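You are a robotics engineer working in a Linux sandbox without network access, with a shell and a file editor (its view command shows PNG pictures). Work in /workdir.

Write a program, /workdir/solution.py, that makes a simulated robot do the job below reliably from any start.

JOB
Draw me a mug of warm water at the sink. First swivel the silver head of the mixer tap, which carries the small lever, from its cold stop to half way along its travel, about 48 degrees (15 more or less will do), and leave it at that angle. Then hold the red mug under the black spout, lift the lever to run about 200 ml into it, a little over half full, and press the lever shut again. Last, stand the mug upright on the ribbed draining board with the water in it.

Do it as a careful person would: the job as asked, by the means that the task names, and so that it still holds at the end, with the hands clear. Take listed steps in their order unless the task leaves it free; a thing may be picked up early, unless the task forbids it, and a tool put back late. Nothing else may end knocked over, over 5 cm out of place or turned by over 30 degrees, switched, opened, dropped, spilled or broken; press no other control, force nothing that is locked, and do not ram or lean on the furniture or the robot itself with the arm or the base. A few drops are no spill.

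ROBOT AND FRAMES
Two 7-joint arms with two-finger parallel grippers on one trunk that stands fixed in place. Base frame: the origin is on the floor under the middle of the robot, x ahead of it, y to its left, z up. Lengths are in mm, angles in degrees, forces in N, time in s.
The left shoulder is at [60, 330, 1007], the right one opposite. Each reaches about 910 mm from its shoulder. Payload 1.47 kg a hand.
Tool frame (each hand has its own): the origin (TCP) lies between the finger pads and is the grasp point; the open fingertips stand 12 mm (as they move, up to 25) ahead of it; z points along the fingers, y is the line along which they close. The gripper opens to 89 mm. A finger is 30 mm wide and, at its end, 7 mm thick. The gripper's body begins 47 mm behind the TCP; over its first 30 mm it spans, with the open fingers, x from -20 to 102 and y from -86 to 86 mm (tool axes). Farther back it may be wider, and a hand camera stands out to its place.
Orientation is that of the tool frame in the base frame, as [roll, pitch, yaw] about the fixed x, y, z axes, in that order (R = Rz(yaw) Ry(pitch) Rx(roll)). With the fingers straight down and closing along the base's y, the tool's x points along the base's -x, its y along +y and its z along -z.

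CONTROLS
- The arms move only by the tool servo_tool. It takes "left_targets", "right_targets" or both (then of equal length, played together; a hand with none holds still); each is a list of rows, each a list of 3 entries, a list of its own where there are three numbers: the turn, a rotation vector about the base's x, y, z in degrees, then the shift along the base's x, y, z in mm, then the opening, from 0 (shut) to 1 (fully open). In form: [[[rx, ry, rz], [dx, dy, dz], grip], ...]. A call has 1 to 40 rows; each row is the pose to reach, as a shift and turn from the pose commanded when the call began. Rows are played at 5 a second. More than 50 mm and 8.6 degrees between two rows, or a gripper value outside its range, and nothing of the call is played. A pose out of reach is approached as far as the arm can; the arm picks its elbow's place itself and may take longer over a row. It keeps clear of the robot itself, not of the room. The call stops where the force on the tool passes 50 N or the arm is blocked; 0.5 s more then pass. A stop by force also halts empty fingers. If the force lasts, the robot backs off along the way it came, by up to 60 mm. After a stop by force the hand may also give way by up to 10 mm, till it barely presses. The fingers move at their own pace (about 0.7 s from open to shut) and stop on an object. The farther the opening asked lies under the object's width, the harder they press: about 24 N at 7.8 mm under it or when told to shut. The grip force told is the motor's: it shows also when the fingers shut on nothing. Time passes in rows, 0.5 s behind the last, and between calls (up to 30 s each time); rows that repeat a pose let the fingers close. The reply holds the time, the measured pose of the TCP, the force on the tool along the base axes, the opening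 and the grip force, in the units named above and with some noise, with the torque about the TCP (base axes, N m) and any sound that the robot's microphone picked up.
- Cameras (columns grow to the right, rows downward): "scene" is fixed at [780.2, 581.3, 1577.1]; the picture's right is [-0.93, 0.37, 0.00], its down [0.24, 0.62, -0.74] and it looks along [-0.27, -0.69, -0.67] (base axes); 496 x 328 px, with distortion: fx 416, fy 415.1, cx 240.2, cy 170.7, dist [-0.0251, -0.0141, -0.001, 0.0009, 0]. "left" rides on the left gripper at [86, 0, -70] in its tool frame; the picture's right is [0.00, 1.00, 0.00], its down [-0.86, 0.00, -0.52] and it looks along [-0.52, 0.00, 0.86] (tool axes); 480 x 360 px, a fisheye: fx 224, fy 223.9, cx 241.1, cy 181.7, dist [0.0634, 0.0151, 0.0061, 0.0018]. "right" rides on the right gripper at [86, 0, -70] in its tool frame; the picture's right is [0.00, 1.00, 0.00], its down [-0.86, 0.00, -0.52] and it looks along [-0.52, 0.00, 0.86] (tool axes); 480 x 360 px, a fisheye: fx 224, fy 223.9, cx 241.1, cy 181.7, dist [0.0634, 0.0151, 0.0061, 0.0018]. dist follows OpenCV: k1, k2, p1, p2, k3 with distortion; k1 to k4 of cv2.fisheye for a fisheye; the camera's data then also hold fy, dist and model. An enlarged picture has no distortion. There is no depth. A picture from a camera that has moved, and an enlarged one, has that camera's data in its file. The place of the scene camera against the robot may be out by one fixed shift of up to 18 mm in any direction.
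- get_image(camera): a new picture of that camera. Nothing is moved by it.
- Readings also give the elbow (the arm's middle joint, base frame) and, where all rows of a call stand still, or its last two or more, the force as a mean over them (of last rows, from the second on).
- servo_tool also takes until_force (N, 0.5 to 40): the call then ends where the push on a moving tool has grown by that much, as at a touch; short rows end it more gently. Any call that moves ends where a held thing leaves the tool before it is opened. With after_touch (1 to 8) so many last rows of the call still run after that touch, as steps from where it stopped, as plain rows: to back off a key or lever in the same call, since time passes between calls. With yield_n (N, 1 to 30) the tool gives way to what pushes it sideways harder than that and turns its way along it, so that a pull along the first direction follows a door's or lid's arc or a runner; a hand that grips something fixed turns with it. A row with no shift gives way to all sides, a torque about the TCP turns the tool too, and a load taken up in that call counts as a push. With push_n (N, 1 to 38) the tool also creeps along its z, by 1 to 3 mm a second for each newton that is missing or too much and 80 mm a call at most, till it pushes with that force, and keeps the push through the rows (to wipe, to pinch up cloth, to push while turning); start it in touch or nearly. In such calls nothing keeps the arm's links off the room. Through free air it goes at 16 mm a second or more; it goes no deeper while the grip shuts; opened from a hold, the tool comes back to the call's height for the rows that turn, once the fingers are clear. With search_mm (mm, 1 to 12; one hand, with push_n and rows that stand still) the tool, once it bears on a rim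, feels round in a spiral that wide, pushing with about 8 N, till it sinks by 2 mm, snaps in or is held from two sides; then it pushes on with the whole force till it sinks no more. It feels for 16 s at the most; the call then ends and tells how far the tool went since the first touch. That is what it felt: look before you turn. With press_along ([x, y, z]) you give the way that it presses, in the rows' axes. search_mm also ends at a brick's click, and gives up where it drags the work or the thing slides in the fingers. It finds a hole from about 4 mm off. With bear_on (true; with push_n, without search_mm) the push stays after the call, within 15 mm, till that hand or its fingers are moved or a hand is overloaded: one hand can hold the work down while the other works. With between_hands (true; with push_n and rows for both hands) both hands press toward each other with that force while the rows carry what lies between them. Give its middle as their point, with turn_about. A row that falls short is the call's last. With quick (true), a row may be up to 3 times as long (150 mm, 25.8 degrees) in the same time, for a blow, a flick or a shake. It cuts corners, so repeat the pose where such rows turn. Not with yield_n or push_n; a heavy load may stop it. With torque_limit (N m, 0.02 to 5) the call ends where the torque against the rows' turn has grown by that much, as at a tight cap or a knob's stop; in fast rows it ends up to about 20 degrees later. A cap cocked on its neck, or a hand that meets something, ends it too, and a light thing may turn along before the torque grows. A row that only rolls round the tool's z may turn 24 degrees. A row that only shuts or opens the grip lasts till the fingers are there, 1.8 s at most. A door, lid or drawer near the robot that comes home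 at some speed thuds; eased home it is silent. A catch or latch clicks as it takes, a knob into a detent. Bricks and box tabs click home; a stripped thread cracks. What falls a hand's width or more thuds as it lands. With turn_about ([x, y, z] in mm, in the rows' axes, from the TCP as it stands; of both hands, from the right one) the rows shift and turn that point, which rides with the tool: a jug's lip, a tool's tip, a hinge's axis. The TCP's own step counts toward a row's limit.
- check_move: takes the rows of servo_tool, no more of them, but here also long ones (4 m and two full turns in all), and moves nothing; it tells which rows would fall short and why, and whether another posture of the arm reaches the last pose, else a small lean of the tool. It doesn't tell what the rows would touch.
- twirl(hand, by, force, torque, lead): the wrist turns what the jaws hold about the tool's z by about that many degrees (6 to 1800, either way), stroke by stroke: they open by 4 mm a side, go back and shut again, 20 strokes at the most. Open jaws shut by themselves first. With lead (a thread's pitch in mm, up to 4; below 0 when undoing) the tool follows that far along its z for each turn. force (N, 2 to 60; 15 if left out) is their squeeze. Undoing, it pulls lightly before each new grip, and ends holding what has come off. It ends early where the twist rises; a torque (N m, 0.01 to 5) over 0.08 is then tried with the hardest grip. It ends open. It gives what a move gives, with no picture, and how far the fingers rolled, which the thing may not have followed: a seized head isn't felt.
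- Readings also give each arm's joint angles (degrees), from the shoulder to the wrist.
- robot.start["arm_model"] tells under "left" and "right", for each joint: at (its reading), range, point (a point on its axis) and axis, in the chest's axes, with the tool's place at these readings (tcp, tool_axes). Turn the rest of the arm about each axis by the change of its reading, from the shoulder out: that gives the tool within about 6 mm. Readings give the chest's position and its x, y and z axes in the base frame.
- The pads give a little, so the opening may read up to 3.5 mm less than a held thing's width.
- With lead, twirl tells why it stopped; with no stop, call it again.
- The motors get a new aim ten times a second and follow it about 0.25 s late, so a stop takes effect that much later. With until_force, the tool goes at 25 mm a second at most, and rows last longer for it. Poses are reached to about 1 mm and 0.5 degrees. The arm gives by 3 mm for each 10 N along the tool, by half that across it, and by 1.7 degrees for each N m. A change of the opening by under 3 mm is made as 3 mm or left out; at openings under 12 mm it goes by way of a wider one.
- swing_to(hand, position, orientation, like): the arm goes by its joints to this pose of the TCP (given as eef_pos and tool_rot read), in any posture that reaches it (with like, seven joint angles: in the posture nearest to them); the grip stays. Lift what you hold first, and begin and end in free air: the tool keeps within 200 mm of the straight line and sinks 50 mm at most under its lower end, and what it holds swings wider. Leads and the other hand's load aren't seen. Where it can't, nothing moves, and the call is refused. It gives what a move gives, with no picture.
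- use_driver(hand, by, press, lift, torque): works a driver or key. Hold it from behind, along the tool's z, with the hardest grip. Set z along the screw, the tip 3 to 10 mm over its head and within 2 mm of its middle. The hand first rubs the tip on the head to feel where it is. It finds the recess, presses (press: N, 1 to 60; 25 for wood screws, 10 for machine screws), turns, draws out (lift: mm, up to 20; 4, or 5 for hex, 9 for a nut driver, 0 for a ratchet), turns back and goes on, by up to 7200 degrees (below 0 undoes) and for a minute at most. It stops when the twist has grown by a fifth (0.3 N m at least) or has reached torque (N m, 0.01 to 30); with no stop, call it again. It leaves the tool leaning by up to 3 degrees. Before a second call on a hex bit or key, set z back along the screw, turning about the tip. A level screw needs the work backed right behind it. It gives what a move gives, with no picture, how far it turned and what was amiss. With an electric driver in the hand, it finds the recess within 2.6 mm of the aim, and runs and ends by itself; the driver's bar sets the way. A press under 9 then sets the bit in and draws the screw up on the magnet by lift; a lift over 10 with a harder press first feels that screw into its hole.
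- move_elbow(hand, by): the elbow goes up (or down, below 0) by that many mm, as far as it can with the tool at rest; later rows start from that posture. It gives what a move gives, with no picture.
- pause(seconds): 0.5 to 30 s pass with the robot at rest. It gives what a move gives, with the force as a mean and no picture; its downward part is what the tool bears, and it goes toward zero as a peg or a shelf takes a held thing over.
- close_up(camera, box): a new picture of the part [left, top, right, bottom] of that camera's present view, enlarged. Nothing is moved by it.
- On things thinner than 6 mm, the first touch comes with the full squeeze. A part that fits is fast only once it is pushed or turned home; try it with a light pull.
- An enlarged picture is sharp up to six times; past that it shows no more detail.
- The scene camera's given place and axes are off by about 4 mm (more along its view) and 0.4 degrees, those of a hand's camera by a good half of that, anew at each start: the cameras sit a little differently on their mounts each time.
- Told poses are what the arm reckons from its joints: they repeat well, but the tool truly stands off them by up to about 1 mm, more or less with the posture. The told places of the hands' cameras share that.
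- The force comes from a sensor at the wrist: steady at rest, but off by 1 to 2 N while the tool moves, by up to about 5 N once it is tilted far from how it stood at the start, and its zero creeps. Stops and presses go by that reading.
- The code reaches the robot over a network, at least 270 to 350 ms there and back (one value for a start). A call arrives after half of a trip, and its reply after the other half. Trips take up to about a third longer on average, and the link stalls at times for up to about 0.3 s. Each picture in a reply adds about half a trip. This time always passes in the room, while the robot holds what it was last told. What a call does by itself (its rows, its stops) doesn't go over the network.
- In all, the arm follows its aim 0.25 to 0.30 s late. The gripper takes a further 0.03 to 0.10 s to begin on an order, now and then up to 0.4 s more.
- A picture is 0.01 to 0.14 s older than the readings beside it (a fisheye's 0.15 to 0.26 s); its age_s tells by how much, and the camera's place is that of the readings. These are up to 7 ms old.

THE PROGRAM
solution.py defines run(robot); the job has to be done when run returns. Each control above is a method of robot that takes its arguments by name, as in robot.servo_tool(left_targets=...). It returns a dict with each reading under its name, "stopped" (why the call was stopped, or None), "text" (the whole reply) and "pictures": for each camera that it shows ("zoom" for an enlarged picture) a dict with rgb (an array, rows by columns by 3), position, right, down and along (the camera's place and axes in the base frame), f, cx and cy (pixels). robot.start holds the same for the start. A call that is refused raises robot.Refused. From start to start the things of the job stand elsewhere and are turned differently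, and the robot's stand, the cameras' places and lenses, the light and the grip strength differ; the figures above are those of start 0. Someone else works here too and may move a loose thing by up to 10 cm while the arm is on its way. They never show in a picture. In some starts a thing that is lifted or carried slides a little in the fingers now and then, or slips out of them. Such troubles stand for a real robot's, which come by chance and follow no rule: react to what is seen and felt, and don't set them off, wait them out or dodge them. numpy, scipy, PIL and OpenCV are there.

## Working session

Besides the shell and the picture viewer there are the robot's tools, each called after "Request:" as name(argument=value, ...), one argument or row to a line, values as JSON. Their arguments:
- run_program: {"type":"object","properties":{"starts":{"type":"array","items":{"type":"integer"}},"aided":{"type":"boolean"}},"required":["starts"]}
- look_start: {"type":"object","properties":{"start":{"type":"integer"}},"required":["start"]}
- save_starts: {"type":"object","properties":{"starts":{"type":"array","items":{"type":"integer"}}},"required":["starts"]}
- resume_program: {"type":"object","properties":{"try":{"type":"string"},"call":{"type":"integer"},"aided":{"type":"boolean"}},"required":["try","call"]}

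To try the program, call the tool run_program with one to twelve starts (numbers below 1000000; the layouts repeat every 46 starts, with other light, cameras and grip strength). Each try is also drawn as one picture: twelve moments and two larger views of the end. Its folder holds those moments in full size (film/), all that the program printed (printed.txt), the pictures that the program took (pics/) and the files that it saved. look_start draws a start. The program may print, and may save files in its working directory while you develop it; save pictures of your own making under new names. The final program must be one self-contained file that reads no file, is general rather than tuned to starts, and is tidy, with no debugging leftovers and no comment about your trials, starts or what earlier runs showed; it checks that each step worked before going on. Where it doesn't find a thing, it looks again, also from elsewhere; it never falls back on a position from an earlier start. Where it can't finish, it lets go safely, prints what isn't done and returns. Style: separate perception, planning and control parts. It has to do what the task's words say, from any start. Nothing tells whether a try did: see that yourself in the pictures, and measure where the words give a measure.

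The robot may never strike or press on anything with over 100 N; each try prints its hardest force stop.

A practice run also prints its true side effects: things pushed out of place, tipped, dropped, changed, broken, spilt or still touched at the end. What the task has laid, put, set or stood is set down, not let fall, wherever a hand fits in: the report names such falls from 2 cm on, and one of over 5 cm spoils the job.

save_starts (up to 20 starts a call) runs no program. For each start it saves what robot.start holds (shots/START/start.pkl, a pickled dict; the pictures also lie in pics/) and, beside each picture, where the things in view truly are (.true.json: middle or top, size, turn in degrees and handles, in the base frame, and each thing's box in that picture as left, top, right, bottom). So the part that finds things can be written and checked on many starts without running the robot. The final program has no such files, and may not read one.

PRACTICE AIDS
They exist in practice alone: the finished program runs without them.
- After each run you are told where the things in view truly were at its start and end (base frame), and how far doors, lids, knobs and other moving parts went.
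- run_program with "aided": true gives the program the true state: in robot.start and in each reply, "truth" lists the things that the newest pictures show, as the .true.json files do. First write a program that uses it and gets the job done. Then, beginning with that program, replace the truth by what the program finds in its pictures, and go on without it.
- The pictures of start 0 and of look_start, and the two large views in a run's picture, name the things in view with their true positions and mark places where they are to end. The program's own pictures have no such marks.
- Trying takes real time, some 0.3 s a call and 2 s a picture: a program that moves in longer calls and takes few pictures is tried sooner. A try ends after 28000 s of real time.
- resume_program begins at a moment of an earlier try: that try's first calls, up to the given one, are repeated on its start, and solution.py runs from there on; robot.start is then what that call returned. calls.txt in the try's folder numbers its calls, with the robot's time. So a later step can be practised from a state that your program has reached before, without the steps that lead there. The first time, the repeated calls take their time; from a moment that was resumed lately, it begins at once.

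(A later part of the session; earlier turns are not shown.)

View /workdir/view/scene_0.png

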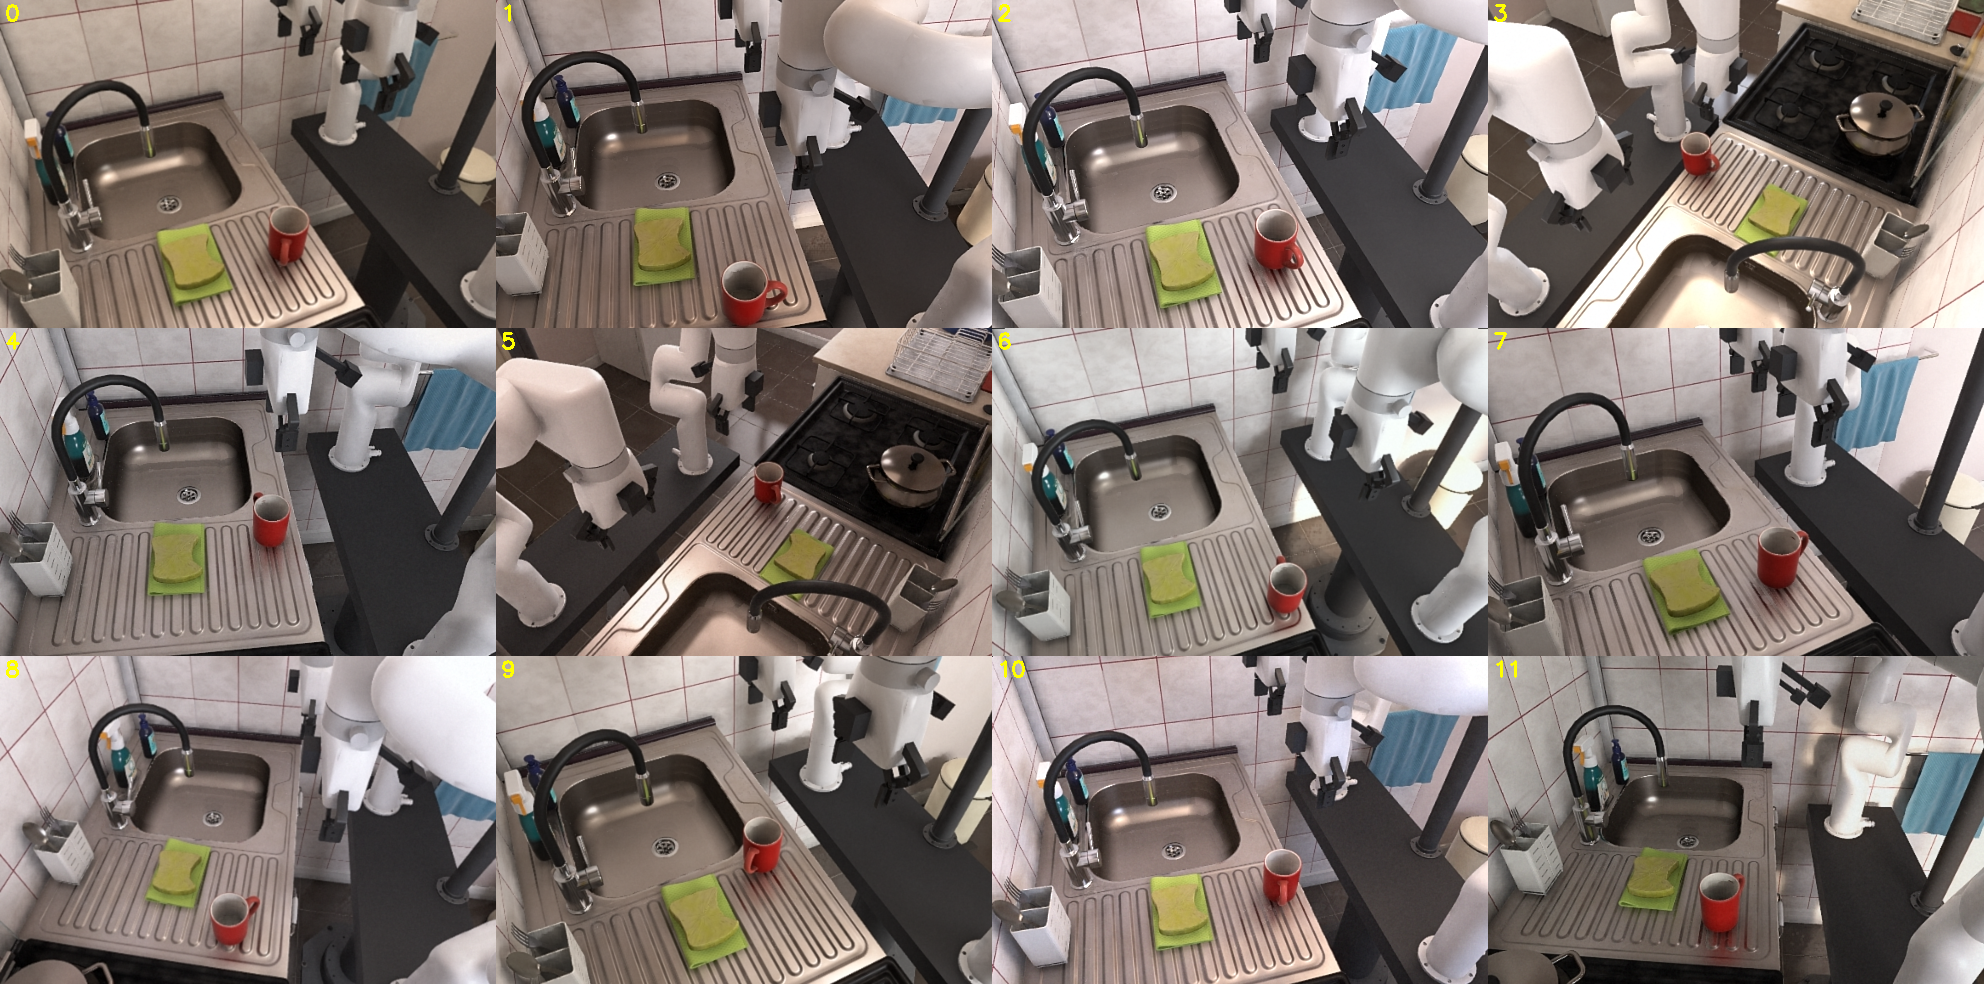

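```bash
mkdir -p /workdir/dev && cd /workdir/dev && cat > lib.py <<'E'
import json,pickle,numpy as np,cv2
from scipy.spatial.transform import Rotation as Rot
def load(i): return pickle.load(open(f'/workdir/shots/{i}/start.pkl','rb'))
def truth(i):
    T={}
    for c in ['scene','left','right']:
        for t in json.load(open(f'/workdir/shots/{i}/pics/000_{c}.true.json'))['things']:
            T.setdefault(t['name'],t)
    return T
def rv(v): return Rot.from_rotvec(v).as_matrix()
def tool_R(az,tilt,roll=0):
    a,t=np.radians([az,tilt])
    z=np.array([np.cos(a)*np.cos(t),np.sin(a)*np.cos(t),-np.sin(t)])
    y=np.array([-np.sin(a),np.cos(a),0]); x=np.cross(y,z)
    return np.c_[x,y,z]@rv([0,0,np.radians(roll)])
class Arm:
    def __init__(s,st,hand):
        m=st['arm_model'][hand]; c=np.array(st['chest position'])
        s.at=np.array(m['at']); s.rng=np.array(m['range']); s.p=np.array(m['point'])+c
        s.ax=np.array(m['axis']); s.ax/=np.linalg.norm(s.ax,axis=1)[:,None]
        s.tcp=np.array(m['tcp'])+c; s.R=np.array(m['tool_axes']).T
    def fk(s,q):
        R=np.eye(3);t=np.zeros(3);P=[];A=[]
        for i in range(7):
            p=R@s.p[i]+t; a=R@s.ax[i]; P.append(p);A.append(a)
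            th=np.radians(q[i]-s.at[i]); K=np.array([[0,-a[2],a[1]],[a[2],0,-a[0]],[-a[1],a[0],0]])
            Q=np.eye(3)+np.sin(th)*K+(1-np.cos(th))*K@K
            R=Q@R; t=Q@(t-p)+p
        return R@s.tcp+t,R@s.R,np.array(P),np.array(A)
    def ik(s,p,R,q0,n=80,margin=3):
        q=np.array(q0,float)
        for k in range(n):
            t,Rt,P,A=s.fk(q)
            e=np.r_[(p-t)/200,Rot.from_matrix(R@Rt.T).as_rotvec()]
            if np.linalg.norm(e)<1e-3: return q,0
            J=np.vstack([np.cross(A,t-P).T/200,A.T])
            dq=J.T@np.linalg.solve(J@J.T+0.003*np.eye(6),e)
            dq*=min(1,0.3/np.abs(dq).max())
            q=np.clip(q+np.degrees(dq),s.rng[:,0]+margin,s.rng[:,1]-margin)
        return q,np.linalg.norm(e)*200
def cam_from_json(fn):
    c=json.load(open(fn)); c['rgb']=cv2.imread(fn.replace('.json','.png'))[:,:,::-1].copy(); return c
def project(c,P):
    P=np.atleast_2d(P).astype(float)-np.array(c['position'])
    x,y,z=P@np.array(c['right']),P@np.array(c['down']),P@np.array(c['along'])
    m=c.get('model'); f=c['f']; fy=c.get('fy',f)
    if m=='fisheye':
        r=np.hypot(x,y)+1e-9; th=np.arctan2(r,z); k=c['dist']
        d=th*(1+k[0]*th**2+k[1]*th**4+k[2]*th**6+k[3]*th**8); u,v=x/r*d,y/r*d
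    else:
        u,v=x/z,y/z
        if m=='radial':
            k1,k2,p1,p2,k3=c['dist']; r2=u*u+v*v; g=1+k1*r2+k2*r2**2+k3*r2**3
            u,v=u*g+2*p1*u*v+p2*(r2+2*u*u),v*g+p1*(r2+2*v*v)+2*p2*u*v
    return np.c_[f*u+c['cx'],fy*v+c['cy']]
def ray(c,uv):
    uv=np.atleast_2d(uv).astype(float); f=c['f']; fy=c.get('fy',f); m=c.get('model')
    u,v=(uv[:,0]-c['cx'])/f,(uv[:,1]-c['cy'])/fy
    if m=='fisheye':
        d=np.hypot(u,v)+1e-12; th=d.copy(); k=c['dist']
        for _ in range(12): th=d/(1+k[0]*th**2+k[1]*th**4+k[2]*th**6+k[3]*th**8)
        D=np.c_[u/d*np.sin(th),v/d*np.sin(th),np.cos(th)]
    else:
        if m=='radial':
            p=cv2.undistortPoints(np.c_[u,v][:,None],np.eye(3),np.array(c['dist'],float))[:,0]; u,v=p.T
        D=np.c_[u,v,np.ones_like(u)]
    D=D@np.array([c['right'],c['down'],c['along']]); return D/np.linalg.norm(D,axis=1)[:,None]
def tri(obs):
    A=np.zeros((3,3));b=np.zeros(3)
    for c,uv in obs:
        d=ray(c,uv)[0]; M=np.eye(3)-np.outer(d,d); A+=M;b+=M@np.array(c['position'])
    p=np.linalg.solve(A,b); return p,[float(np.linalg.norm(project(c,p)[0]-uv)) for c,uv in obs]
E
python3 - <<'E'
from lib import *
st=load(0)
L=Arm(st,'left');R=Arm(st,'right')
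for A in (L,R):
    t,Rt,P,Ax=A.fk(np.zeros(7)); print(t.round(1),Rt.round(2),P.round(1),Ax.round(2),sep='\n')
s1=load(1); print(L.fk(s1['left_joint angles'])[0],s1['left_eef_pos'])
for name,A,tgt in [('L lever',L,[849,-61,991]),('L cold',L,[849,-111,967]),('L knob',L,[845,-61,926]),('R knob',R,[845,-61,926])]:
  for roll in (0,180,90,-90):
    print(name,roll)
    for tilt in (0,10,20,30,40,50):
        row=''
        for az in range(-60,31,10):
            best=1e9
            for q0 in ([30,50,0,100,0,0,0],[30,50,0,100,170,0,0],[30,50,0,100,90,30,0],[30,50,0,100,-90,30,0],[30,50,0,100,0,0,-170],[30,50,0,100,0,0,170]):
                q,e=A.ik(np.array(tgt),tool_R(az,tilt,roll),q0,40); best=min(best,e)
                if e==0:break
            row+='%4d'%best
        print(tilt,row)
E
```

```text
[ -41.   330.  1889.2]
[[-1. -0. -0.]
 [ 0. -1.  0.]
 [-0.  0.  1.]]
[[  60.   330.  1007. ]
 [  60.   330.  1007. ]
 [  60.   330.  1300. ]
 [ 112.5  330.  1300. ]
 [  35.   330.  1642.4]
 [  35.   330.  1642.4]
 [ -41.   330.  1739.4]]
[[ 0.  0. -1.]
 [-0.  1.  0.]
 [ 0. -0. -1.]
 [ 0.  1.  0.]
 [ 0.  0. -1.]
 [ 0.  1.  0.]
 [ 0. -0. -1.]]
[ -41.  -329.9 1889.3]
[[-1. -0.  0.]
 [ 0. -1.  0.]
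 [ 0.  0.  1.]]
[[  60.  -330.  1007. ]
 [  60.  -330.  1007. ]
 [  60.  -330.  1300. ]
 [ 112.4 -330.  1300. ]
 [  34.9 -330.  1642.5]
 [  34.9 -330.  1642.5]
 [ -41.1 -330.  1739.6]]
[[ 0.  0.  1.]
 [ 0.  1.  0.]
 [ 0.  0.  1.]
 [ 0.  1.  0.]
 [ 0. -0.  1.]
 [ 0.  1. -0.]
 [ 0.  0.  1.]]
[ 356.34014877  162.73869362 1148.14516278] [356.1, 162.5, 1148.1]
L lever 0
0    0   0   0   0   0   0   0   0  17  44
10    0   0   0   0   0   0   0   0  18  39
20    0   0   0   0   0   0   0   2  24  50
30    9   0   0   0   0   0   0  15  33  56
40   26  12   3   0   0   5  15  28  45  65
50   43  30  25  24  22  29  37  47  54  67
L lever 180
0    0   0   0   0   0   0   0   0  16  41
10    0   0   0   0   0   0   0   0  17  43
20    0   0   0   0   0   0   0   2  23  49
30   10   0   0   0   0   0   0  14  32  53
40   23  12   3   0   0   5  15  27  44  64
50   43  33  27  23  24  29  37  47  56  71
L lever 90
0    0   0   0   0   0   0   0   0  23  48
10    0   0   0   0   0   0   0   0  17  45
20    0   0   0   0   0   0   0   2  25  49
30   10   0   0   0   0   0   0  13  32  51
40   23  12   3   0   0   5  15  28  44  60
50   40  33  26  22  23  28  35  46  55  70
L lever -90
0    0   0   0   0   0   0   0   0  15  42
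10    0   0   0   0   0   0   0   0  20  41
20    0   0   0   0   0   0   0   2  22  47
30    9   0   0   0   0   0   0  15  34  51
40   23  12   3   0   0   5  15  28  44  61
50   43  32  25  22  22  27  35  41  57  67
L cold 0
0   10   0   0  10   0   0   6  22  43  68
10   11   0   0   3   0   0   7  22  43  70
20   15   2   0   0   0   1  13  29  46  72
30   27  13   6   7   5  11  21  38  52  76
40   36  27  22  22  19  27  37  48  63  81
50   59  49  41  45  40  47  57  59  81  87
L cold 180
0    8   0   0  10   0   0   6  22  42  69
10   10   0   0   2   0   0   7  24  41  67
20   15   2   0   0   0   1  12  28  47  70
30   24  12   6   3   5  11  23  38  58  73
40   39  27  22  18  20  26  37  49  66  79
50   56  46  41  41  37  46  54  65  72  85
L cold 90
0    9   0   0  17   0   0   8  24  48  74
10   11   0   0   2   0   0   7  26  48  75
20   14   2   0   0   0   1  12  28  50  75
30   23  13   6   3   5  11  21  34  51  69
40   39  28  21  18  22  26  36  51  65  86
50   54  45  42  37  43  45  56  63  77  97
L cold -90
0   13   0   0  12   0   0   6  23  43  70
10   10   0   0   2   0   0   7  25  44  74
20   14   2   0   0   0   1  12  28  49  71
30   23  12   6   3   5  11  21  35  52  71
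40   39  29  21  18  21  27  37  50  64  81
50   57  48  43  39  40  45  56  62  74  87
L knob 0
0    0   0   0   0   0   0   0   0  17  44
10    0   0   0   0   0   0   0   0  15  38
20    0   0   0   0   0   0   0   0  20  43
30    1   0   0   0   0   0   0   8  27  47
40   15   2   0   0   0   0   7  19  36  53
50   34  23  15  15  13  17  25  38  47  61
L knob 180
0    0   0   0   0   0   0   0   0  17  42
10    0   0   0   0   0   0   0   0  16  37
20    0   0   0   0   0   0   0   0  19  42
30    1   0   0   0   0   0   0   7  27  46
40   17   2   0   0   0   0   7  20  38  52
50   33  22  16  14  13  18  26  35  48  60
L knob 90
0    0   0   0   0   0   0   0   0  17  45
10    0   0   0   0   0   0   0   0  24  49
20    0   0   0   0   0   0   0   0  21  46
30    1   0   0   0   0   0   0   8  27  44
40   15   2   0   0   0   0   7  19  36  55
50   34  24  15  12  14  17  24  37  46  67
L knob -90
0    0   0   0   0   0   0   0   0  19  41
10    0   0   0   0   0   0   0   0  18  42
20    0   0   0   0   0   0   0   0  19  43
30    1   0   0   0   0   0   0   8  28  50
40   15   2   0   0   0   0   7  20  37  53
50   34  24  17  12  14  17  25  35  48  64
R knob 0
0   75  45  13   0   0   0   0   0   0   0
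10   70  40  11   0   0   0   0   0   0   0
20   71  42  13   0   0   0   0   0   0   0
30   64  41  17   0   0   0   0   0   0   0
40   67  50  26   2   0   0   0   0   0   0
50   69  53  33  17   0   0   0   0   0   0
R knob 180
0   65  42  14   0   0   0   0   0   0   0
10   69  42  12   0   0   0   0   0   0   0
20   67  43  14   0   0   0   0   0   0   0
30   68  40  19   0   0   0   0   0   0   0
40   73  48  24   2   0   0   0   0   0   0
50   70  50  35  17   0   0   0   0   0   0
R knob 90
0   76  39  13   0   0   0   0   0   0   0
10   67  39  11   0   0   0   0   0   0   0
20   69  40  13   0   0   0   0   0   0   0
30   67  46  17   0   0   0   0   0   0   0
40   63  42  23   2   0   0   0   0   0   0
50   74  50  32  17   0   0   0   0   0   0
R knob -90
0   72  43  14   0   0   0   0   0   0   0
10   77  45  14   0   0   0   0   0   0   0
20   74  47  15   0   0   0   0   0   0   0
30   65  41  18   0   0   0   0   0   0   0
40   68  45  22   2   0   0   0   0   0   0
50   69  51  31  17   0   0   0   0   0   0
```

```bash
cd /workdir && cat > dev/common.py <<'E'
import json,pickle,numpy as np,cv2
from scipy.spatial.transform import Rotation as Rot
def rv(v): return Rot.from_rotvec(v).as_matrix()
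def tool_R(az,tilt,roll=0):
    a,t=np.radians([az,tilt])
    z=np.array([np.cos(a)*np.cos(t),np.sin(a)*np.cos(t),-np.sin(t)])
    y=np.array([-np.sin(a),np.cos(a),0]); x=np.cross(y,z)
    return np.c_[x,y,z]@rv([0,0,np.radians(roll)])
def project(c,P):
    P=np.atleast_2d(P).astype(float)-np.array(c['position'])
    x,y,z=P@np.array(c['right']),P@np.array(c['down']),P@np.array(c['along'])
    m=c.get('model'); f=c['f']; fy=c.get('fy',f)
    if m=='fisheye':
        r=np.hypot(x,y)+1e-9; th=np.arctan2(r,z); k=c['dist']
        d=th*(1+k[0]*th**2+k[1]*th**4+k[2]*th**6+k[3]*th**8); u,v=x/r*d,y/r*d
    else:
        u,v=x/z,y/z
        if m=='radial':
            k1,k2,p1,p2,k3=c['dist']; r2=u*u+v*v; g=1+k1*r2+k2*r2**2+k3*r2**3
            u,v=u*g+2*p1*u*v+p2*(r2+2*u*u),v*g+p1*(r2+2*v*v)+2*p2*u*v
    return np.c_[f*u+c['cx'],fy*v+c['cy']]
class Dev:
    def __init__(s,robot):
        s.r=robot; s.last=robot.start; s.grip={h:min(1,robot.start[h+'_finger_gap']/88.9) for h in('left','right')}
    def pose(s,h): return np.array(s.last[h+'_eef_pos'],float),Rot.from_euler('xyz',s.last[h+'_tool_rot'],degrees=True).as_matrix()
    def call(s,name,**k):
        r=getattr(s.r,name)(**k)
        if 'left_eef_pos' in r: s.last=r
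        return r
    def move(s,h,p=None,R=None,g=None,step=40,astep=8,hold=0,say=True,**k):
        p0,R0=s.pose(h); p=p0 if p is None else np.array(p,float); R=R0 if R is None else R
        if g is not None: s.grip[h]=g
        w=np.degrees(Rot.from_matrix(R@R0.T).as_rotvec()); d=p-p0
        n=int(max(1,np.ceil(np.linalg.norm(d)/step),np.ceil(np.linalg.norm(w)/astep)))
        n=min(n,40-hold)
        rows=[[(w*i/n).tolist(),(d*i/n).tolist(),s.grip[h]] for i in list(range(1,n+1))+[n]*hold]
        r=s.call('servo_tool',**{h+'_targets':rows},**k)
        if say: s.say(h,r,p)
        return r
    def say(s,h,r,p=None):
        print(h,'t',r['time'],'pos',r[h+'_eef_pos'],'' if p is None else 'aim %s'%np.round(p,1),'F',r[h+'_force'],'M',r[h+'_moment'],'gap',r[h+'_finger_gap'],r[h+'_gripper_force'],'q',r[h+'_joint angles'],'stop',r['stopped'])
    def pic(s,cam): return s.r.get_image(camera=cam)['pictures'][cam]
    def zoom(s,cam,c,P,half):
        u,v=project(c,P)[0]; H,W=c['rgb'].shape[:2]; hw=half*W/H
        u=np.clip(u,hw,W-hw); v=np.clip(v,half,H-half)
        r=s.r.close_up(camera=cam,box=[int(u-hw),int(v-half),int(u+hw),int(v+half)])
        return r['pictures']['zoom']
    def truth(s,r=None): return {t['name']:t for t in (r or s.r.start)['truth']}
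E
cat dev/common.py > solution.py; cat >> solution.py <<'E'
def run(robot):
    d=Dev(robot); T=d.truth(); K=np.array(T['tap heat knob']['pivot'])
    sc=robot.start['pictures']['scene']
    z=d.zoom('scene',sc,K+[0,-20,20],45); print({k:(v if k!='rgb' else v.shape) for k,v in z.items()})
    r=d.move('left',K+[-190,110,130],tool_R(-30,55)); print(r['text'],r['pictures'].keys())
    c=d.pic('left'); d.zoom('left',c,K+[0,-20,20],60)
    d.move('left',K+[-150,0,60],tool_R(0,45))
    c=d.pic('left'); d.zoom('left',c,K+[0,-20,20],60)
    d.move('left',K+[-150,110,130],tool_R(-30,45))
    d.move('left',K+[-100,150,130],tool_R(-60,55))
    c=d.pic('left'); d.zoom('left',c,K+[0,-20,20],60)
    d.zoom('left',c,K+[-158,-101,94],60)
    d.move('left',[450,200,1100],tool_R(-30,70))
    d.move('left',[560,100,1050],tool_R(0,90))
    d.move('right',[430,-80,1150],tool_R(40,70))
    c=d.pic('right'); d.zoom('right',c,[560,100,1110],90)
    sc=d.pic('scene'); d.zoom('scene',sc,[560,100,1110],70)
    r=robot.pause(seconds=2); print(r['text'])
    for i in range(5): r=robot.pause(seconds=1); print(r['time'],r['left_force'],r['left_moment'],r['right_force'])
E
```

```text
(no output)
```

Request:
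run_program(
  starts=[0],
  aided=true,
)

```text
start 0: the program ran to its end; ended at 36 s after 25 calls; force stops 0; side effects: tea towel is still touched; picture: runs/005_start0/film.png
truly, at the start (base frame, mm): tap heat knob middle [847.0, -61.0, 926.0], turned to -0.0 degrees (shut 0.0, open 95.0); mug middle [494.0, 131.0, 907.0], turned 57.0 degrees; draining board top [515.0, 135.0, 860.0], turned -90.0 degrees; tap spout middle [793.0, -114.0, 1106.0], turned to 0.0 degrees (shut -100.0, open 60.0)
truly, at the end (base frame, mm): tap heat knob middle [847.0, -61.0, 926.0], turned to -0.0 degrees (shut 0.0, open 95.0); mug middle [494.0, 131.0, 907.0], turned 57.0 degrees; draining board top [515.0, 135.0, 860.0], turned -90.0 degrees; sponge middle [683.0, 86.0, 880.0]; sponge cloth middle [681.0, 76.0, 865.0], its own corners [[625.0, 167.0, 862.0], [619.0, -12.0, 862.0], [627.0, -11.0, 866.0], [633.0, 168.0, 866.0]], 53% lying open; tap spout middle [793.0, -114.0, 1106.0], turned to 0.0 degrees (shut -100.0, open 60.0); tap lever middle [849.0, -104.0, 961.0], turned to 0.0 degrees (shut 0.0, open 30.0); small burner cap middle [555.0, 449.0, 864.0], turned -90.0 degrees; pan support middle [555.0, 449.0, 862.0], turned -90.0 degrees; fork middle [946.0, 78.0, 957.0], turned -22.0 degrees; cutlery holder middle [941.0, 104.0, 927.0], turned -93.0 degrees; tablespoon middle [950.0, 119.0, 961.0], turned 2.0 degrees; oven knob middle [387.0, 375.0, 790.0], turned to 0.0 degrees (shut 0.0, open 240.0); pot lid middle [810.0, 449.0, 995.0], turned -90.0 degrees; belly pot middle [810.0, 449.0, 927.0], turned -138.0 degrees
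truly, parts that move: tap heat knob turns from 0 (shut) to 95 (open) degrees: -0 at the start, -0 to -0 on the way, -0 at the end; tap spout turns from -100 (shut) to 60 (open) degrees: 0 at the start, 0 to 0 on the way, 0 at the end; tap lever turns from 0 (shut) to 30 (open) degrees: 0 at the start, 0 to 0 on the way, 0 at the end; dish spray trigger turns from 0 (shut) to 20 (open) degrees: -0 at the start, -0 to -0 on the way, -0 at the end; hand soap pump slides from 0 (shut) to 11 (open) mm: -0 at the start, -0 to -0 on the way, -0 at the end; oven knob turns from 0 (shut) to 240 (open) degrees: 0 at the start, 0 to 0 on the way, 0 at the end
ght_force: [-0.2, 0.1, 0.0]
right_moment: [-0.01, -0.04, 0.0]
right_finger_gap: 88.9
right_gripper_force: 0.0
right_joint angles: [61.8, -18.2, -22.1, 94.0, -6.9, 102.9, -140.8]
right_elbow: [55.9, -379.0, 1300.9]
left joints allow a turn about the tool's z of: [20.0, -360.0]
chest position: [0.1, -0.0, 1007.0]
chest axes: [[1.0, 0.0, 0.0], [0.0, 1.0, 0.0], [0.0, 0.0, 1.0]] dict_keys([])
left t 7.5 pos [709.4, -59.8, 986.3] aim [708. -61. 986.] F [-1.0, 0.4, -0.8] M [-0.03, -0.18, -0.02] gap 88.9 0.1 q [25.3, 36.3, 14.2, 78.8, -56.3, 39.0, -108.9] stop None
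left t 10.5 pos [706.2, 47.3, 1056.3] aim [ 708.   49. 1056.] F [-1.2, -0.3, 0.0] M [0.05, -0.11, 0.09] gap 88.9 0.1 q [-18.0, 24.7, 46.2, 98.9, -27.4, 20.2, -169.8] stop None
left t 12.1 pos [735.1, 70.2, 1056.0] aim [ 758.   89. 1056.] F [-1.3, -0.5, 0.4] M [0.09, -0.12, 0.12] gap 88.9 0.1 q [-31.9, 75.4, 103.1, 79.5, -81.3, 65.7, -175.4] stop None
left t 17.1 pos [449.8, 199.8, 1100.4] aim [ 450.  200. 1100.] F [-0.4, 0.0, 0.2] M [0.03, -0.05, 0.02] gap 88.9 0.0 q [-72.5, 68.8, 132.8, 123.0, -58.2, 93.1, -145.5] stop None
left t 19.0 pos [560.6, 100.0, 1049.5] aim [ 560.  100. 1050.] F [0.2, 0.4, 0.0] M [-0.05, 0.01, -0.01] gap 88.9 0.1 q [-30.9, 50.0, 93.8, 81.5, -50.7, 98.5, -124.9] stop None
right t 21.3 pos [429.6, -79.4, 1149.9] aim [ 430.  -80. 1150.] F [-0.3, 0.0, 0.1] M [0.01, -0.05, 0.0] gap 88.9 0.0 q [70.4, -24.7, -28.7, 114.1, -13.2, 68.0, -175.3] stop None
time: 26.6
left_eef_pos: [559.7, 100.1, 1049.3]
left_tool_rot: [179.8, 0.1, 180.0]
left_force: [-0.3, 0.0, 0.4]
left_mean force: [-0.25, 0.03, 0.39]
left_moment: [0.01, -0.05, 0.0]
left_finger_gap: 88.9
left_gripper_force: 0.1
left_joint angles: [-31.1, 50.0, 94.0, 81.9, -50.7, 98.3, -124.9]
left_elbow: [276.9, 400.0, 1198.2]
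right_eef_pos: [429.6, -79.6, 1150.0]
right_tool_rot: [179.9, 20.0, -140.1]
right_force: [-0.1, 0.1, 0.2]
right_mean force: [-0.17, 0.02, 0.08]
right_moment: [-0.02, -0.02, 0.0]
right_finger_gap: 88.9
right_gripper_force: 0.0
right_joint angles: [70.4, -24.7, -28.7, 114.1, -13.2, 67.9, -175.2]
right_elbow: [57.0, -415.0, 1291.9]
chest position: [-0.0, -0.0, 1007.0]
chest axes: [[1.0, 0.0, 0.0], [0.0, 1.0, 0.0], [0.0, 0.0, 1.0]]
28.5 [-0.2, 0.0, 0.4] [0.0, -0.04, 0.0] [-0.2, 0.0, 0.0]
30.3 [-0.3, 0.1, 0.4] [-0.01, -0.05, 0.0] [-0.2, 0.0, 0.1]
32.3 [-0.3, 0.1, 0.4] [-0.01, -0.06, 0.0] [-0.1, -0.1, 0.1]
34.3 [-0.4, 0.1, 0.4] [-0.01, -0.06, 0.0] [-0.2, 0.0, 0.1]
36.1 [-0.2, 0.0, 0.4] [0.0, -0.04, 0.0] [0.0, 0.0, 0.1]
```

View /workdir/runs/005_start0/film.png

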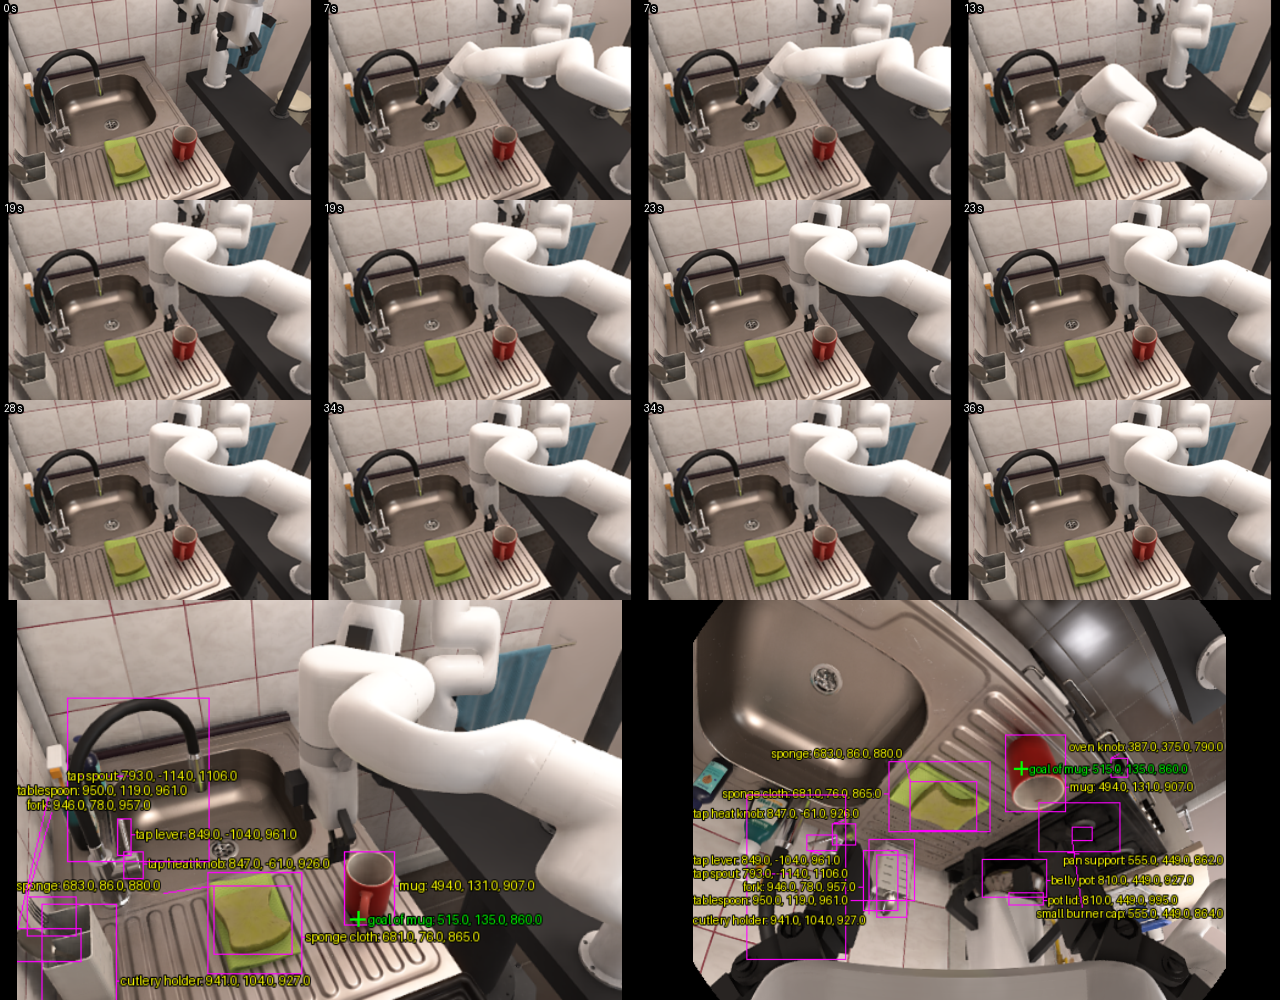

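```bash
cd /workdir/runs/005_start0 && ls . pics film && head -c 1500 printed.txt && cat calls.txt | cut -c1-150 | head -30
```

```text
.:
calls.txt
film
film.png
pics
printed.txt
solution.py

film:
00_0s.png
01_7s.png
02_7s.png
03_13s.png
04_19s.png
05_19s.png
06_23s.png
07_23s.png
08_28s.png
09_34s.png
10_34s.png
11_36s.png

pics:
000_left.json
000_left.png
000_right.json
000_right.png
000_scene.json
000_scene.png
001_zoom.json
001_zoom.png
003_left.json
003_left.png
004_zoom.json
004_zoom.png
007_left.json
007_left.png
008_zoom.json
008_zoom.png
011_left.json
011_left.png
012_zoom.json
012_zoom.png
014_zoom.json
014_zoom.png
019_right.json
019_right.png
020_zoom.json
020_zoom.png
021_scene.json
021_scene.png
022_zoom.json
022_zoom.png
{'position': array([ 780.2,  581.3, 1577.1]), 'right': array([-0.9301,  0.3672,  0.    ]), 'down': array([ 0.245 ,  0.6206, -0.7448]), 'along': array([-0.2735, -0.6928, -0.6673]), 'f': 1478.5, 'cx': 793.7, 'cy': 27.2, 'age_s': 0.053, 'rgb': (324, 496, 3)}
left t 3.7 pos [668.3, 49.4, 1055.4] aim [ 668.   49. 1056.] F [-0.7, 0.1, -0.2] M [0.01, -0.11, 0.05] gap 88.9 0.0 q [-14.7, 18.5, 43.6, 99.0, -16.2, 33.0, -175.6] stop None
time: 3.7
left_eef_pos: [668.3, 49.4, 1055.4]
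left_tool_rot: [-179.8, 35.0, 150.1]
left_force: [-0.7, 0.1, -0.2]
left_moment: [0.01, -0.11, 0.05]
left_finger_gap: 88.9
left_gripper_force: 0.0
left_joint angles: [-14.7, 18.5, 43.6, 99.0, -16.2, 33.0, -175.6]
left_elbow: [194.1, 328.1, 1273.1]
right_eef_pos: [366.5, -138.6, 1205.1]
right_tool_rot: [180.0, 0.0, 180.0]
right_force: [-0.2, 0.1, 0.0]
right_moment: [-0.01, -0.04, 0.0]
right_finger_gap: 88.9
right_gripper_force: 0.0
right_joint angles: [61.8, -18.2, -22.1, 94.0, -6.9, 102.9, -140.8]
right_elbow: [55.9, -379.0, 1300.9]
left joints allow a turn about the tool's z of: [20.0, -360.0]
chest position: [0.1, -0.0, 1007.0]
chest axes: [[1.0, 0.0, 0.0], [0.0, 1.0, 0.0], [0.0, 0.0, 1.0]] dict_keys([])
left t 7.5 pos [709.4, -59.8, 986.3] aim [708. -61. 986.] F [-1.0, 0.4, -0.8] M [-0.03, -0.18, -0.02] gap 88.9 0.1 q [25.3, 36.3, 14.2, 78.8, -56.3, 39.0, -108.9] stop None
left t 10.5 pos [706.2, 47.3, 1056.3] aim [ 708.   49. 1056.] F [-1.2, -0.3, 0.0] M [0.05, -0.11, 0.09] gap 88.9 0.1 q [-18.0, 24.7, 461 0.2 s close_up
2 3.7 s servo_tool
3 4.1 s get_image
4 4.7 s close_up
5 7.5 s servo_tool
6 7.9 s get_image
7 8.6 s close_up
8 10.5 s servo_tool
9 12.1 s servo_tool
10 12.4 s get_image
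11 13.0 s close_up
12 13.6 s close_up
13 17.1 s servo_tool
14 19.0 s servo_tool
15 21.3 s servo_tool
16 21.8 s get_image
17 22.4 s close_up
18 23.0 s get_image
19 23.6 s close_up
20 26.6 s pause
21 28.5 s pause
22 30.3 s pause
23 32.3 s pause
24 34.3 s pause
25 36.1 s pause
```

```bash
cd /workdir/runs/005_start0/pics && python3 - <<'E'
import cv2,numpy as np
fs=['001_zoom','004_zoom','008_zoom','012_zoom','014_zoom','020_zoom','022_zoom','007_left']
ims=[]
for f in fs:
    im=cv2.imread(f+'.png'); print(im.shape)
    c=np.zeros((360,496,3),np.uint8); c[:im.shape[0],:im.shape[1]]=im; cv2.putText(c,f,(5,20),0,0.6,(0,255,255),2); ims.append(c)
cv2.imwrite('/workdir/view/a.png',np.vstack([np.hstack(ims[:4]),np.hstack(ims[4:])]))
E
cat 004_zoom.json; echo; cat 003_left.json
```

```text
(324, 496, 3)
(480, 480, 3)
{"position": [572.4, 105.3, 1064.3], "right": [0.4991, 0.8665, -0.0022], "down": [0.3498, -0.1992, 0.9155], "along": [0.7928, -0.4577, -0.4025], "f": 626.1, "cx": 278.7, "cy": 185.7, "age_s": 0.18}
{"position": [572.4, 105.3, 1064.3], "right": [0.4992, 0.8665, -0.0024], "down": [0.3498, -0.199, 0.9155], "along": [0.7928, -0.4578, -0.4024], "f": 224.0, "cx": 241.1, "cy": 181.7, "fy": 223.9, "dist": [0.0634, 0.0151, 0.0061, 0.0018], "model": "fisheye", "age_s": 0.201}Traceback (most recent call last):
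  File "<stdin>", line 6, in <module>
ValueError: could not broadcast input array from shape (480,480,3) into shape (360,480,3)
```

View /workdir/view/a.png

```text
The path /workdir/view/a.png does not exist. Please provide a valid path.
```

```bash
cd /workdir && cat > dev/mont.py <<'E'
import sys,cv2,numpy as np,os
def mont(ims,names,out,cols=4,cell=480):
    cs=[]
    for im,n in zip(ims,names):
        s=cell/max(im.shape[:2]); im=cv2.resize(im,None,fx=s,fy=s,interpolation=cv2.INTER_AREA if s<1 else cv2.INTER_CUBIC)
        cs.append((im,n))
    H=max(c.shape[0] for c,_ in cs); o=[]
    for im,n in cs:
        c=np.zeros((H,cell,3),np.uint8); c[:im.shape[0],:im.shape[1]]=im[:H,:cell]; cv2.putText(c,n,(5,18),0,0.55,(0,255,255),2); o.append(c)
    while len(o)%cols: o.append(o[0]*0)
    cv2.imwrite(out,np.vstack([np.hstack(o[i:i+cols]) for i in range(0,len(o),cols)]))
if __name__=='__main__':
    cols,cell=int(sys.argv[1]),int(sys.argv[2]); fs=sys.argv[3:]
    mont([cv2.imread(f) for f in fs],[os.path.basename(f)[:-4] for f in fs],'/workdir/view/a.png',cols,cell)
E
cd runs/005_start0/pics; python3 /workdir/dev/mont.py 4 480 001_zoom.png 004_zoom.png 008_zoom.png 012_zoom.png 014_zoom.png 020_zoom.png 022_zoom.png 007_left.png
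```

```text
(no output)
```

View /workdir/view/a.png

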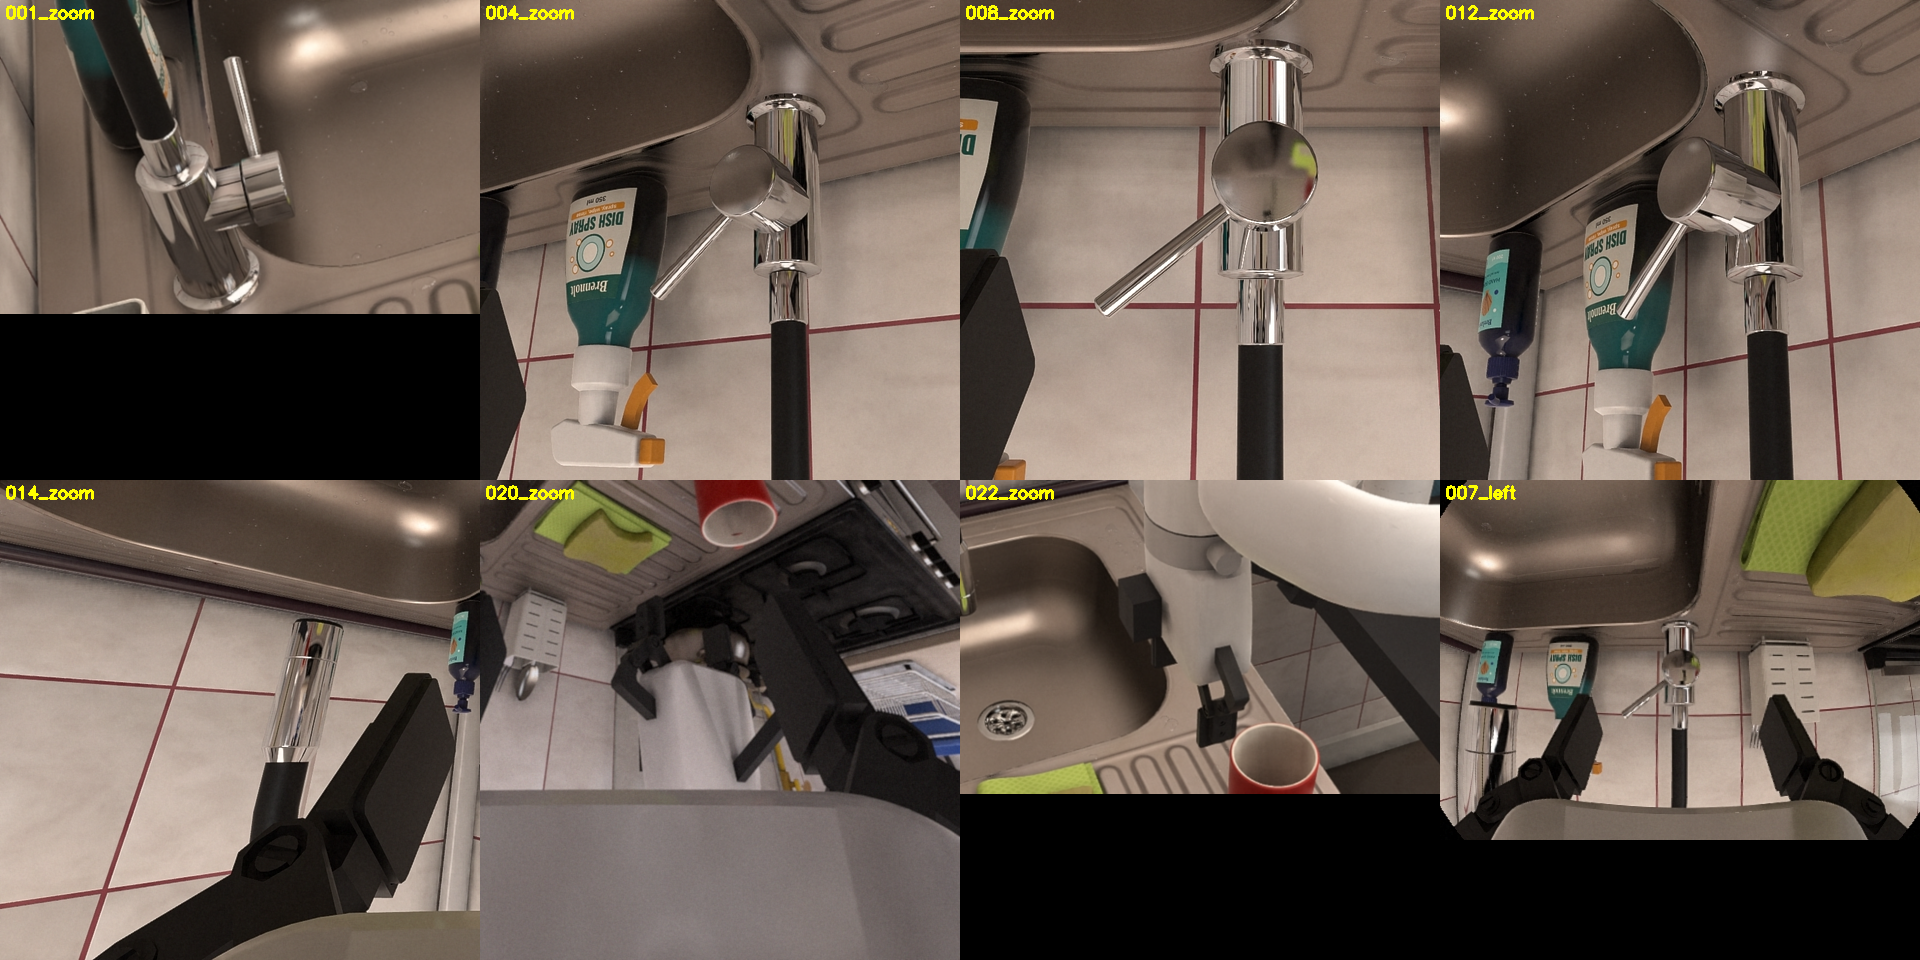

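```bash
cd /workdir/dev && python3 - <<'E'
from lib import *
P='/workdir/runs/005_start0/pics/'
a,b,c,s,n=[cam_from_json(P+f+'.json') for f in('004_zoom','008_zoom','012_zoom','001_zoom','014_zoom')]
K=np.array([858,-61,926.])
for name,uvs in [('tip',[(177,295),(142,309),(187,315)]),('face',[(260,182),(305,172),(246,178)]),('tube',[(309,321),(300,345),(327,332)]),('coltop',[(307,264),(301,272),(324,266)]),('base',[(306,110),(302,62),(320,95)])]:
    p,e=tri(list(zip([a,b,c],uvs))); print(name,p.round(1),(p-K).round(1),np.round(e,1))
print(np.linalg.norm(np.array(b['position'])-[836,-61,926]),b['f'],b['position'])
def width(c,p,uv1,uv2):
    r=ray(c,[uv1,uv2]); return np.arccos(r[0]@r[1])*np.linalg.norm(np.array(c['position'])-p)
print('knob',width(b,K+[-22,0,0],(252,172),(358,172)),'tube',width(b,[893,-63,1000],(278,345),(323,345)),'col',width(b,[893,-63,880],(260,100),(344,100)),'lever',width(b,[849,-110,970],(170,280),(181,296)))
print('nozzle',width(n,[700,-162,1020],(293,147),(343,149)),project(n,[[700,-162,1020],[700,-162,1080]]))
E
cd /workdir/runs/005_start0/pics; python3 /workdir/dev/mont.py 2 900 008_zoom.png 012_zoom.png
```

```text
tip [ 852.1 -123.5  976.9] [ -5.9 -62.5  50.9] [0.6 0.3 0.4]
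face [837.6 -58.7 924.3] [-20.4   2.3  -1.7] [1.8 0.8 1.5]
tube [893.1 -60.  991.6] [35.1  1.  65.6] [1.7 3.5 1.3]
coltop [891.4 -59.3 958.1] [33.4  1.7 32.1] [1.3 5.  3.1]
base [893.6 -59.2 852.8] [ 35.6   1.8 -73.2] [2.6 3.4 0.5]
242.44063190810243 617.0 [598.8, -59.1, 976.1]
knob 41.53701770499487 tube 20.568416111162918 col 41.91222043944776 lever 7.686211650800895
nozzle 26.045422175010483 [[301.34248516 215.96744768]
 [276.67886497 322.99733995]]
```

View /workdir/view/a.png

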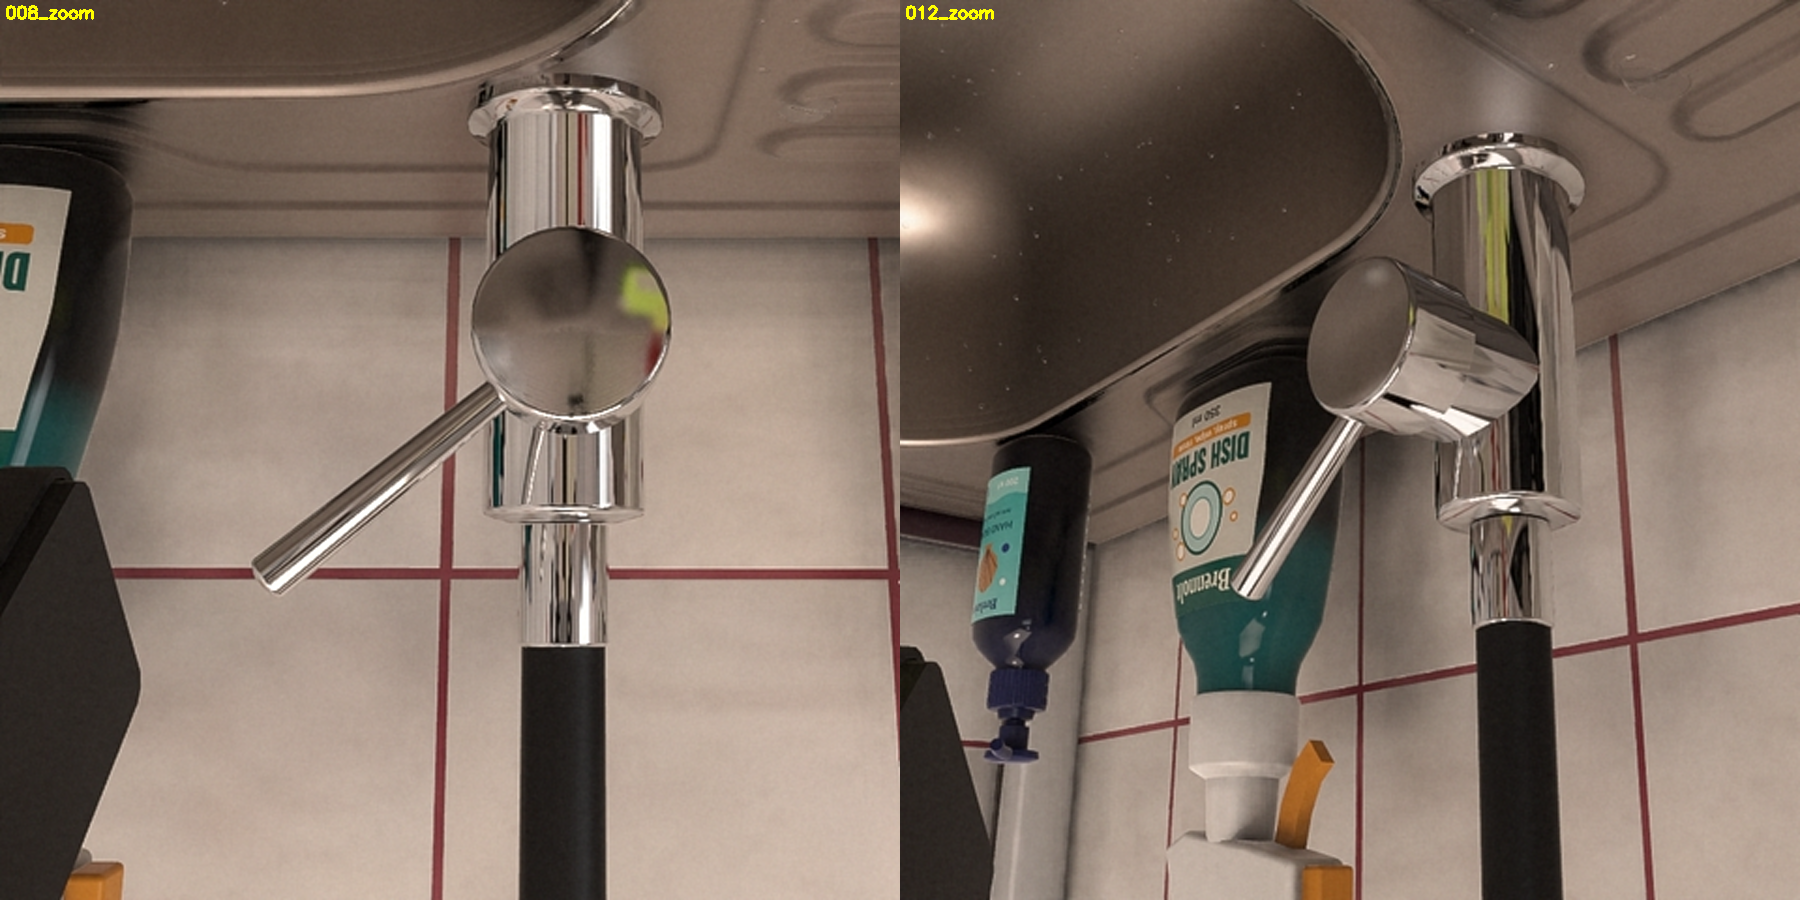

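```bash
cd /workdir && cat dev/common.py > solution.py; cat >> solution.py <<'E'
def run(robot):
    d=Dev(robot)
    sc=robot.start['pictures']['scene']; C=np.array(sc['position'])
    p=np.array([540,120,1130.])
    v=C-(p); v/=np.linalg.norm(v)
    out=[]
    def shot(tag):
        sc=d.pic('scene'); pp,R=d.pose('left')
        z=d.zoom('scene',sc,pp+R@[15,0,-85],95); out.append((tag,pp,R,z))
        z=d.zoom('scene',sc,pp+R@[15,0,-30],55); out.append((tag,pp,R,z))
    # side view: tool y toward camera
    z=np.array([1,0,0.]); z-=v*(z@v); z/=np.linalg.norm(z)
    R=np.c_[np.cross(v,z),v,z]
    d.move('left',[480,150,1200],tool_R(0,45))
    r=d.call('swing_to',hand='left',position=p.tolist(),orientation=Rot.from_matrix(R).as_euler('xyz',degrees=True).tolist()); d.say('left',r)
    shot('side')
    d.move('left',g=0.0,hold=2); shot('side shut')
    R2=np.c_[v,np.cross(z,v),z]
    r=d.call('swing_to',hand='left',position=p.tolist(),orientation=Rot.from_matrix(R2).as_euler('xyz',degrees=True).tolist()); d.say('left',r)
    shot('front shut')
    d.move('left',g=0.47,hold=2); shot('front half')
    d.move('left',g=1,hold=2); shot('front')
    pickle.dump(out,open('shots.pkl','wb'))
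E
```

```text
(no output)
```

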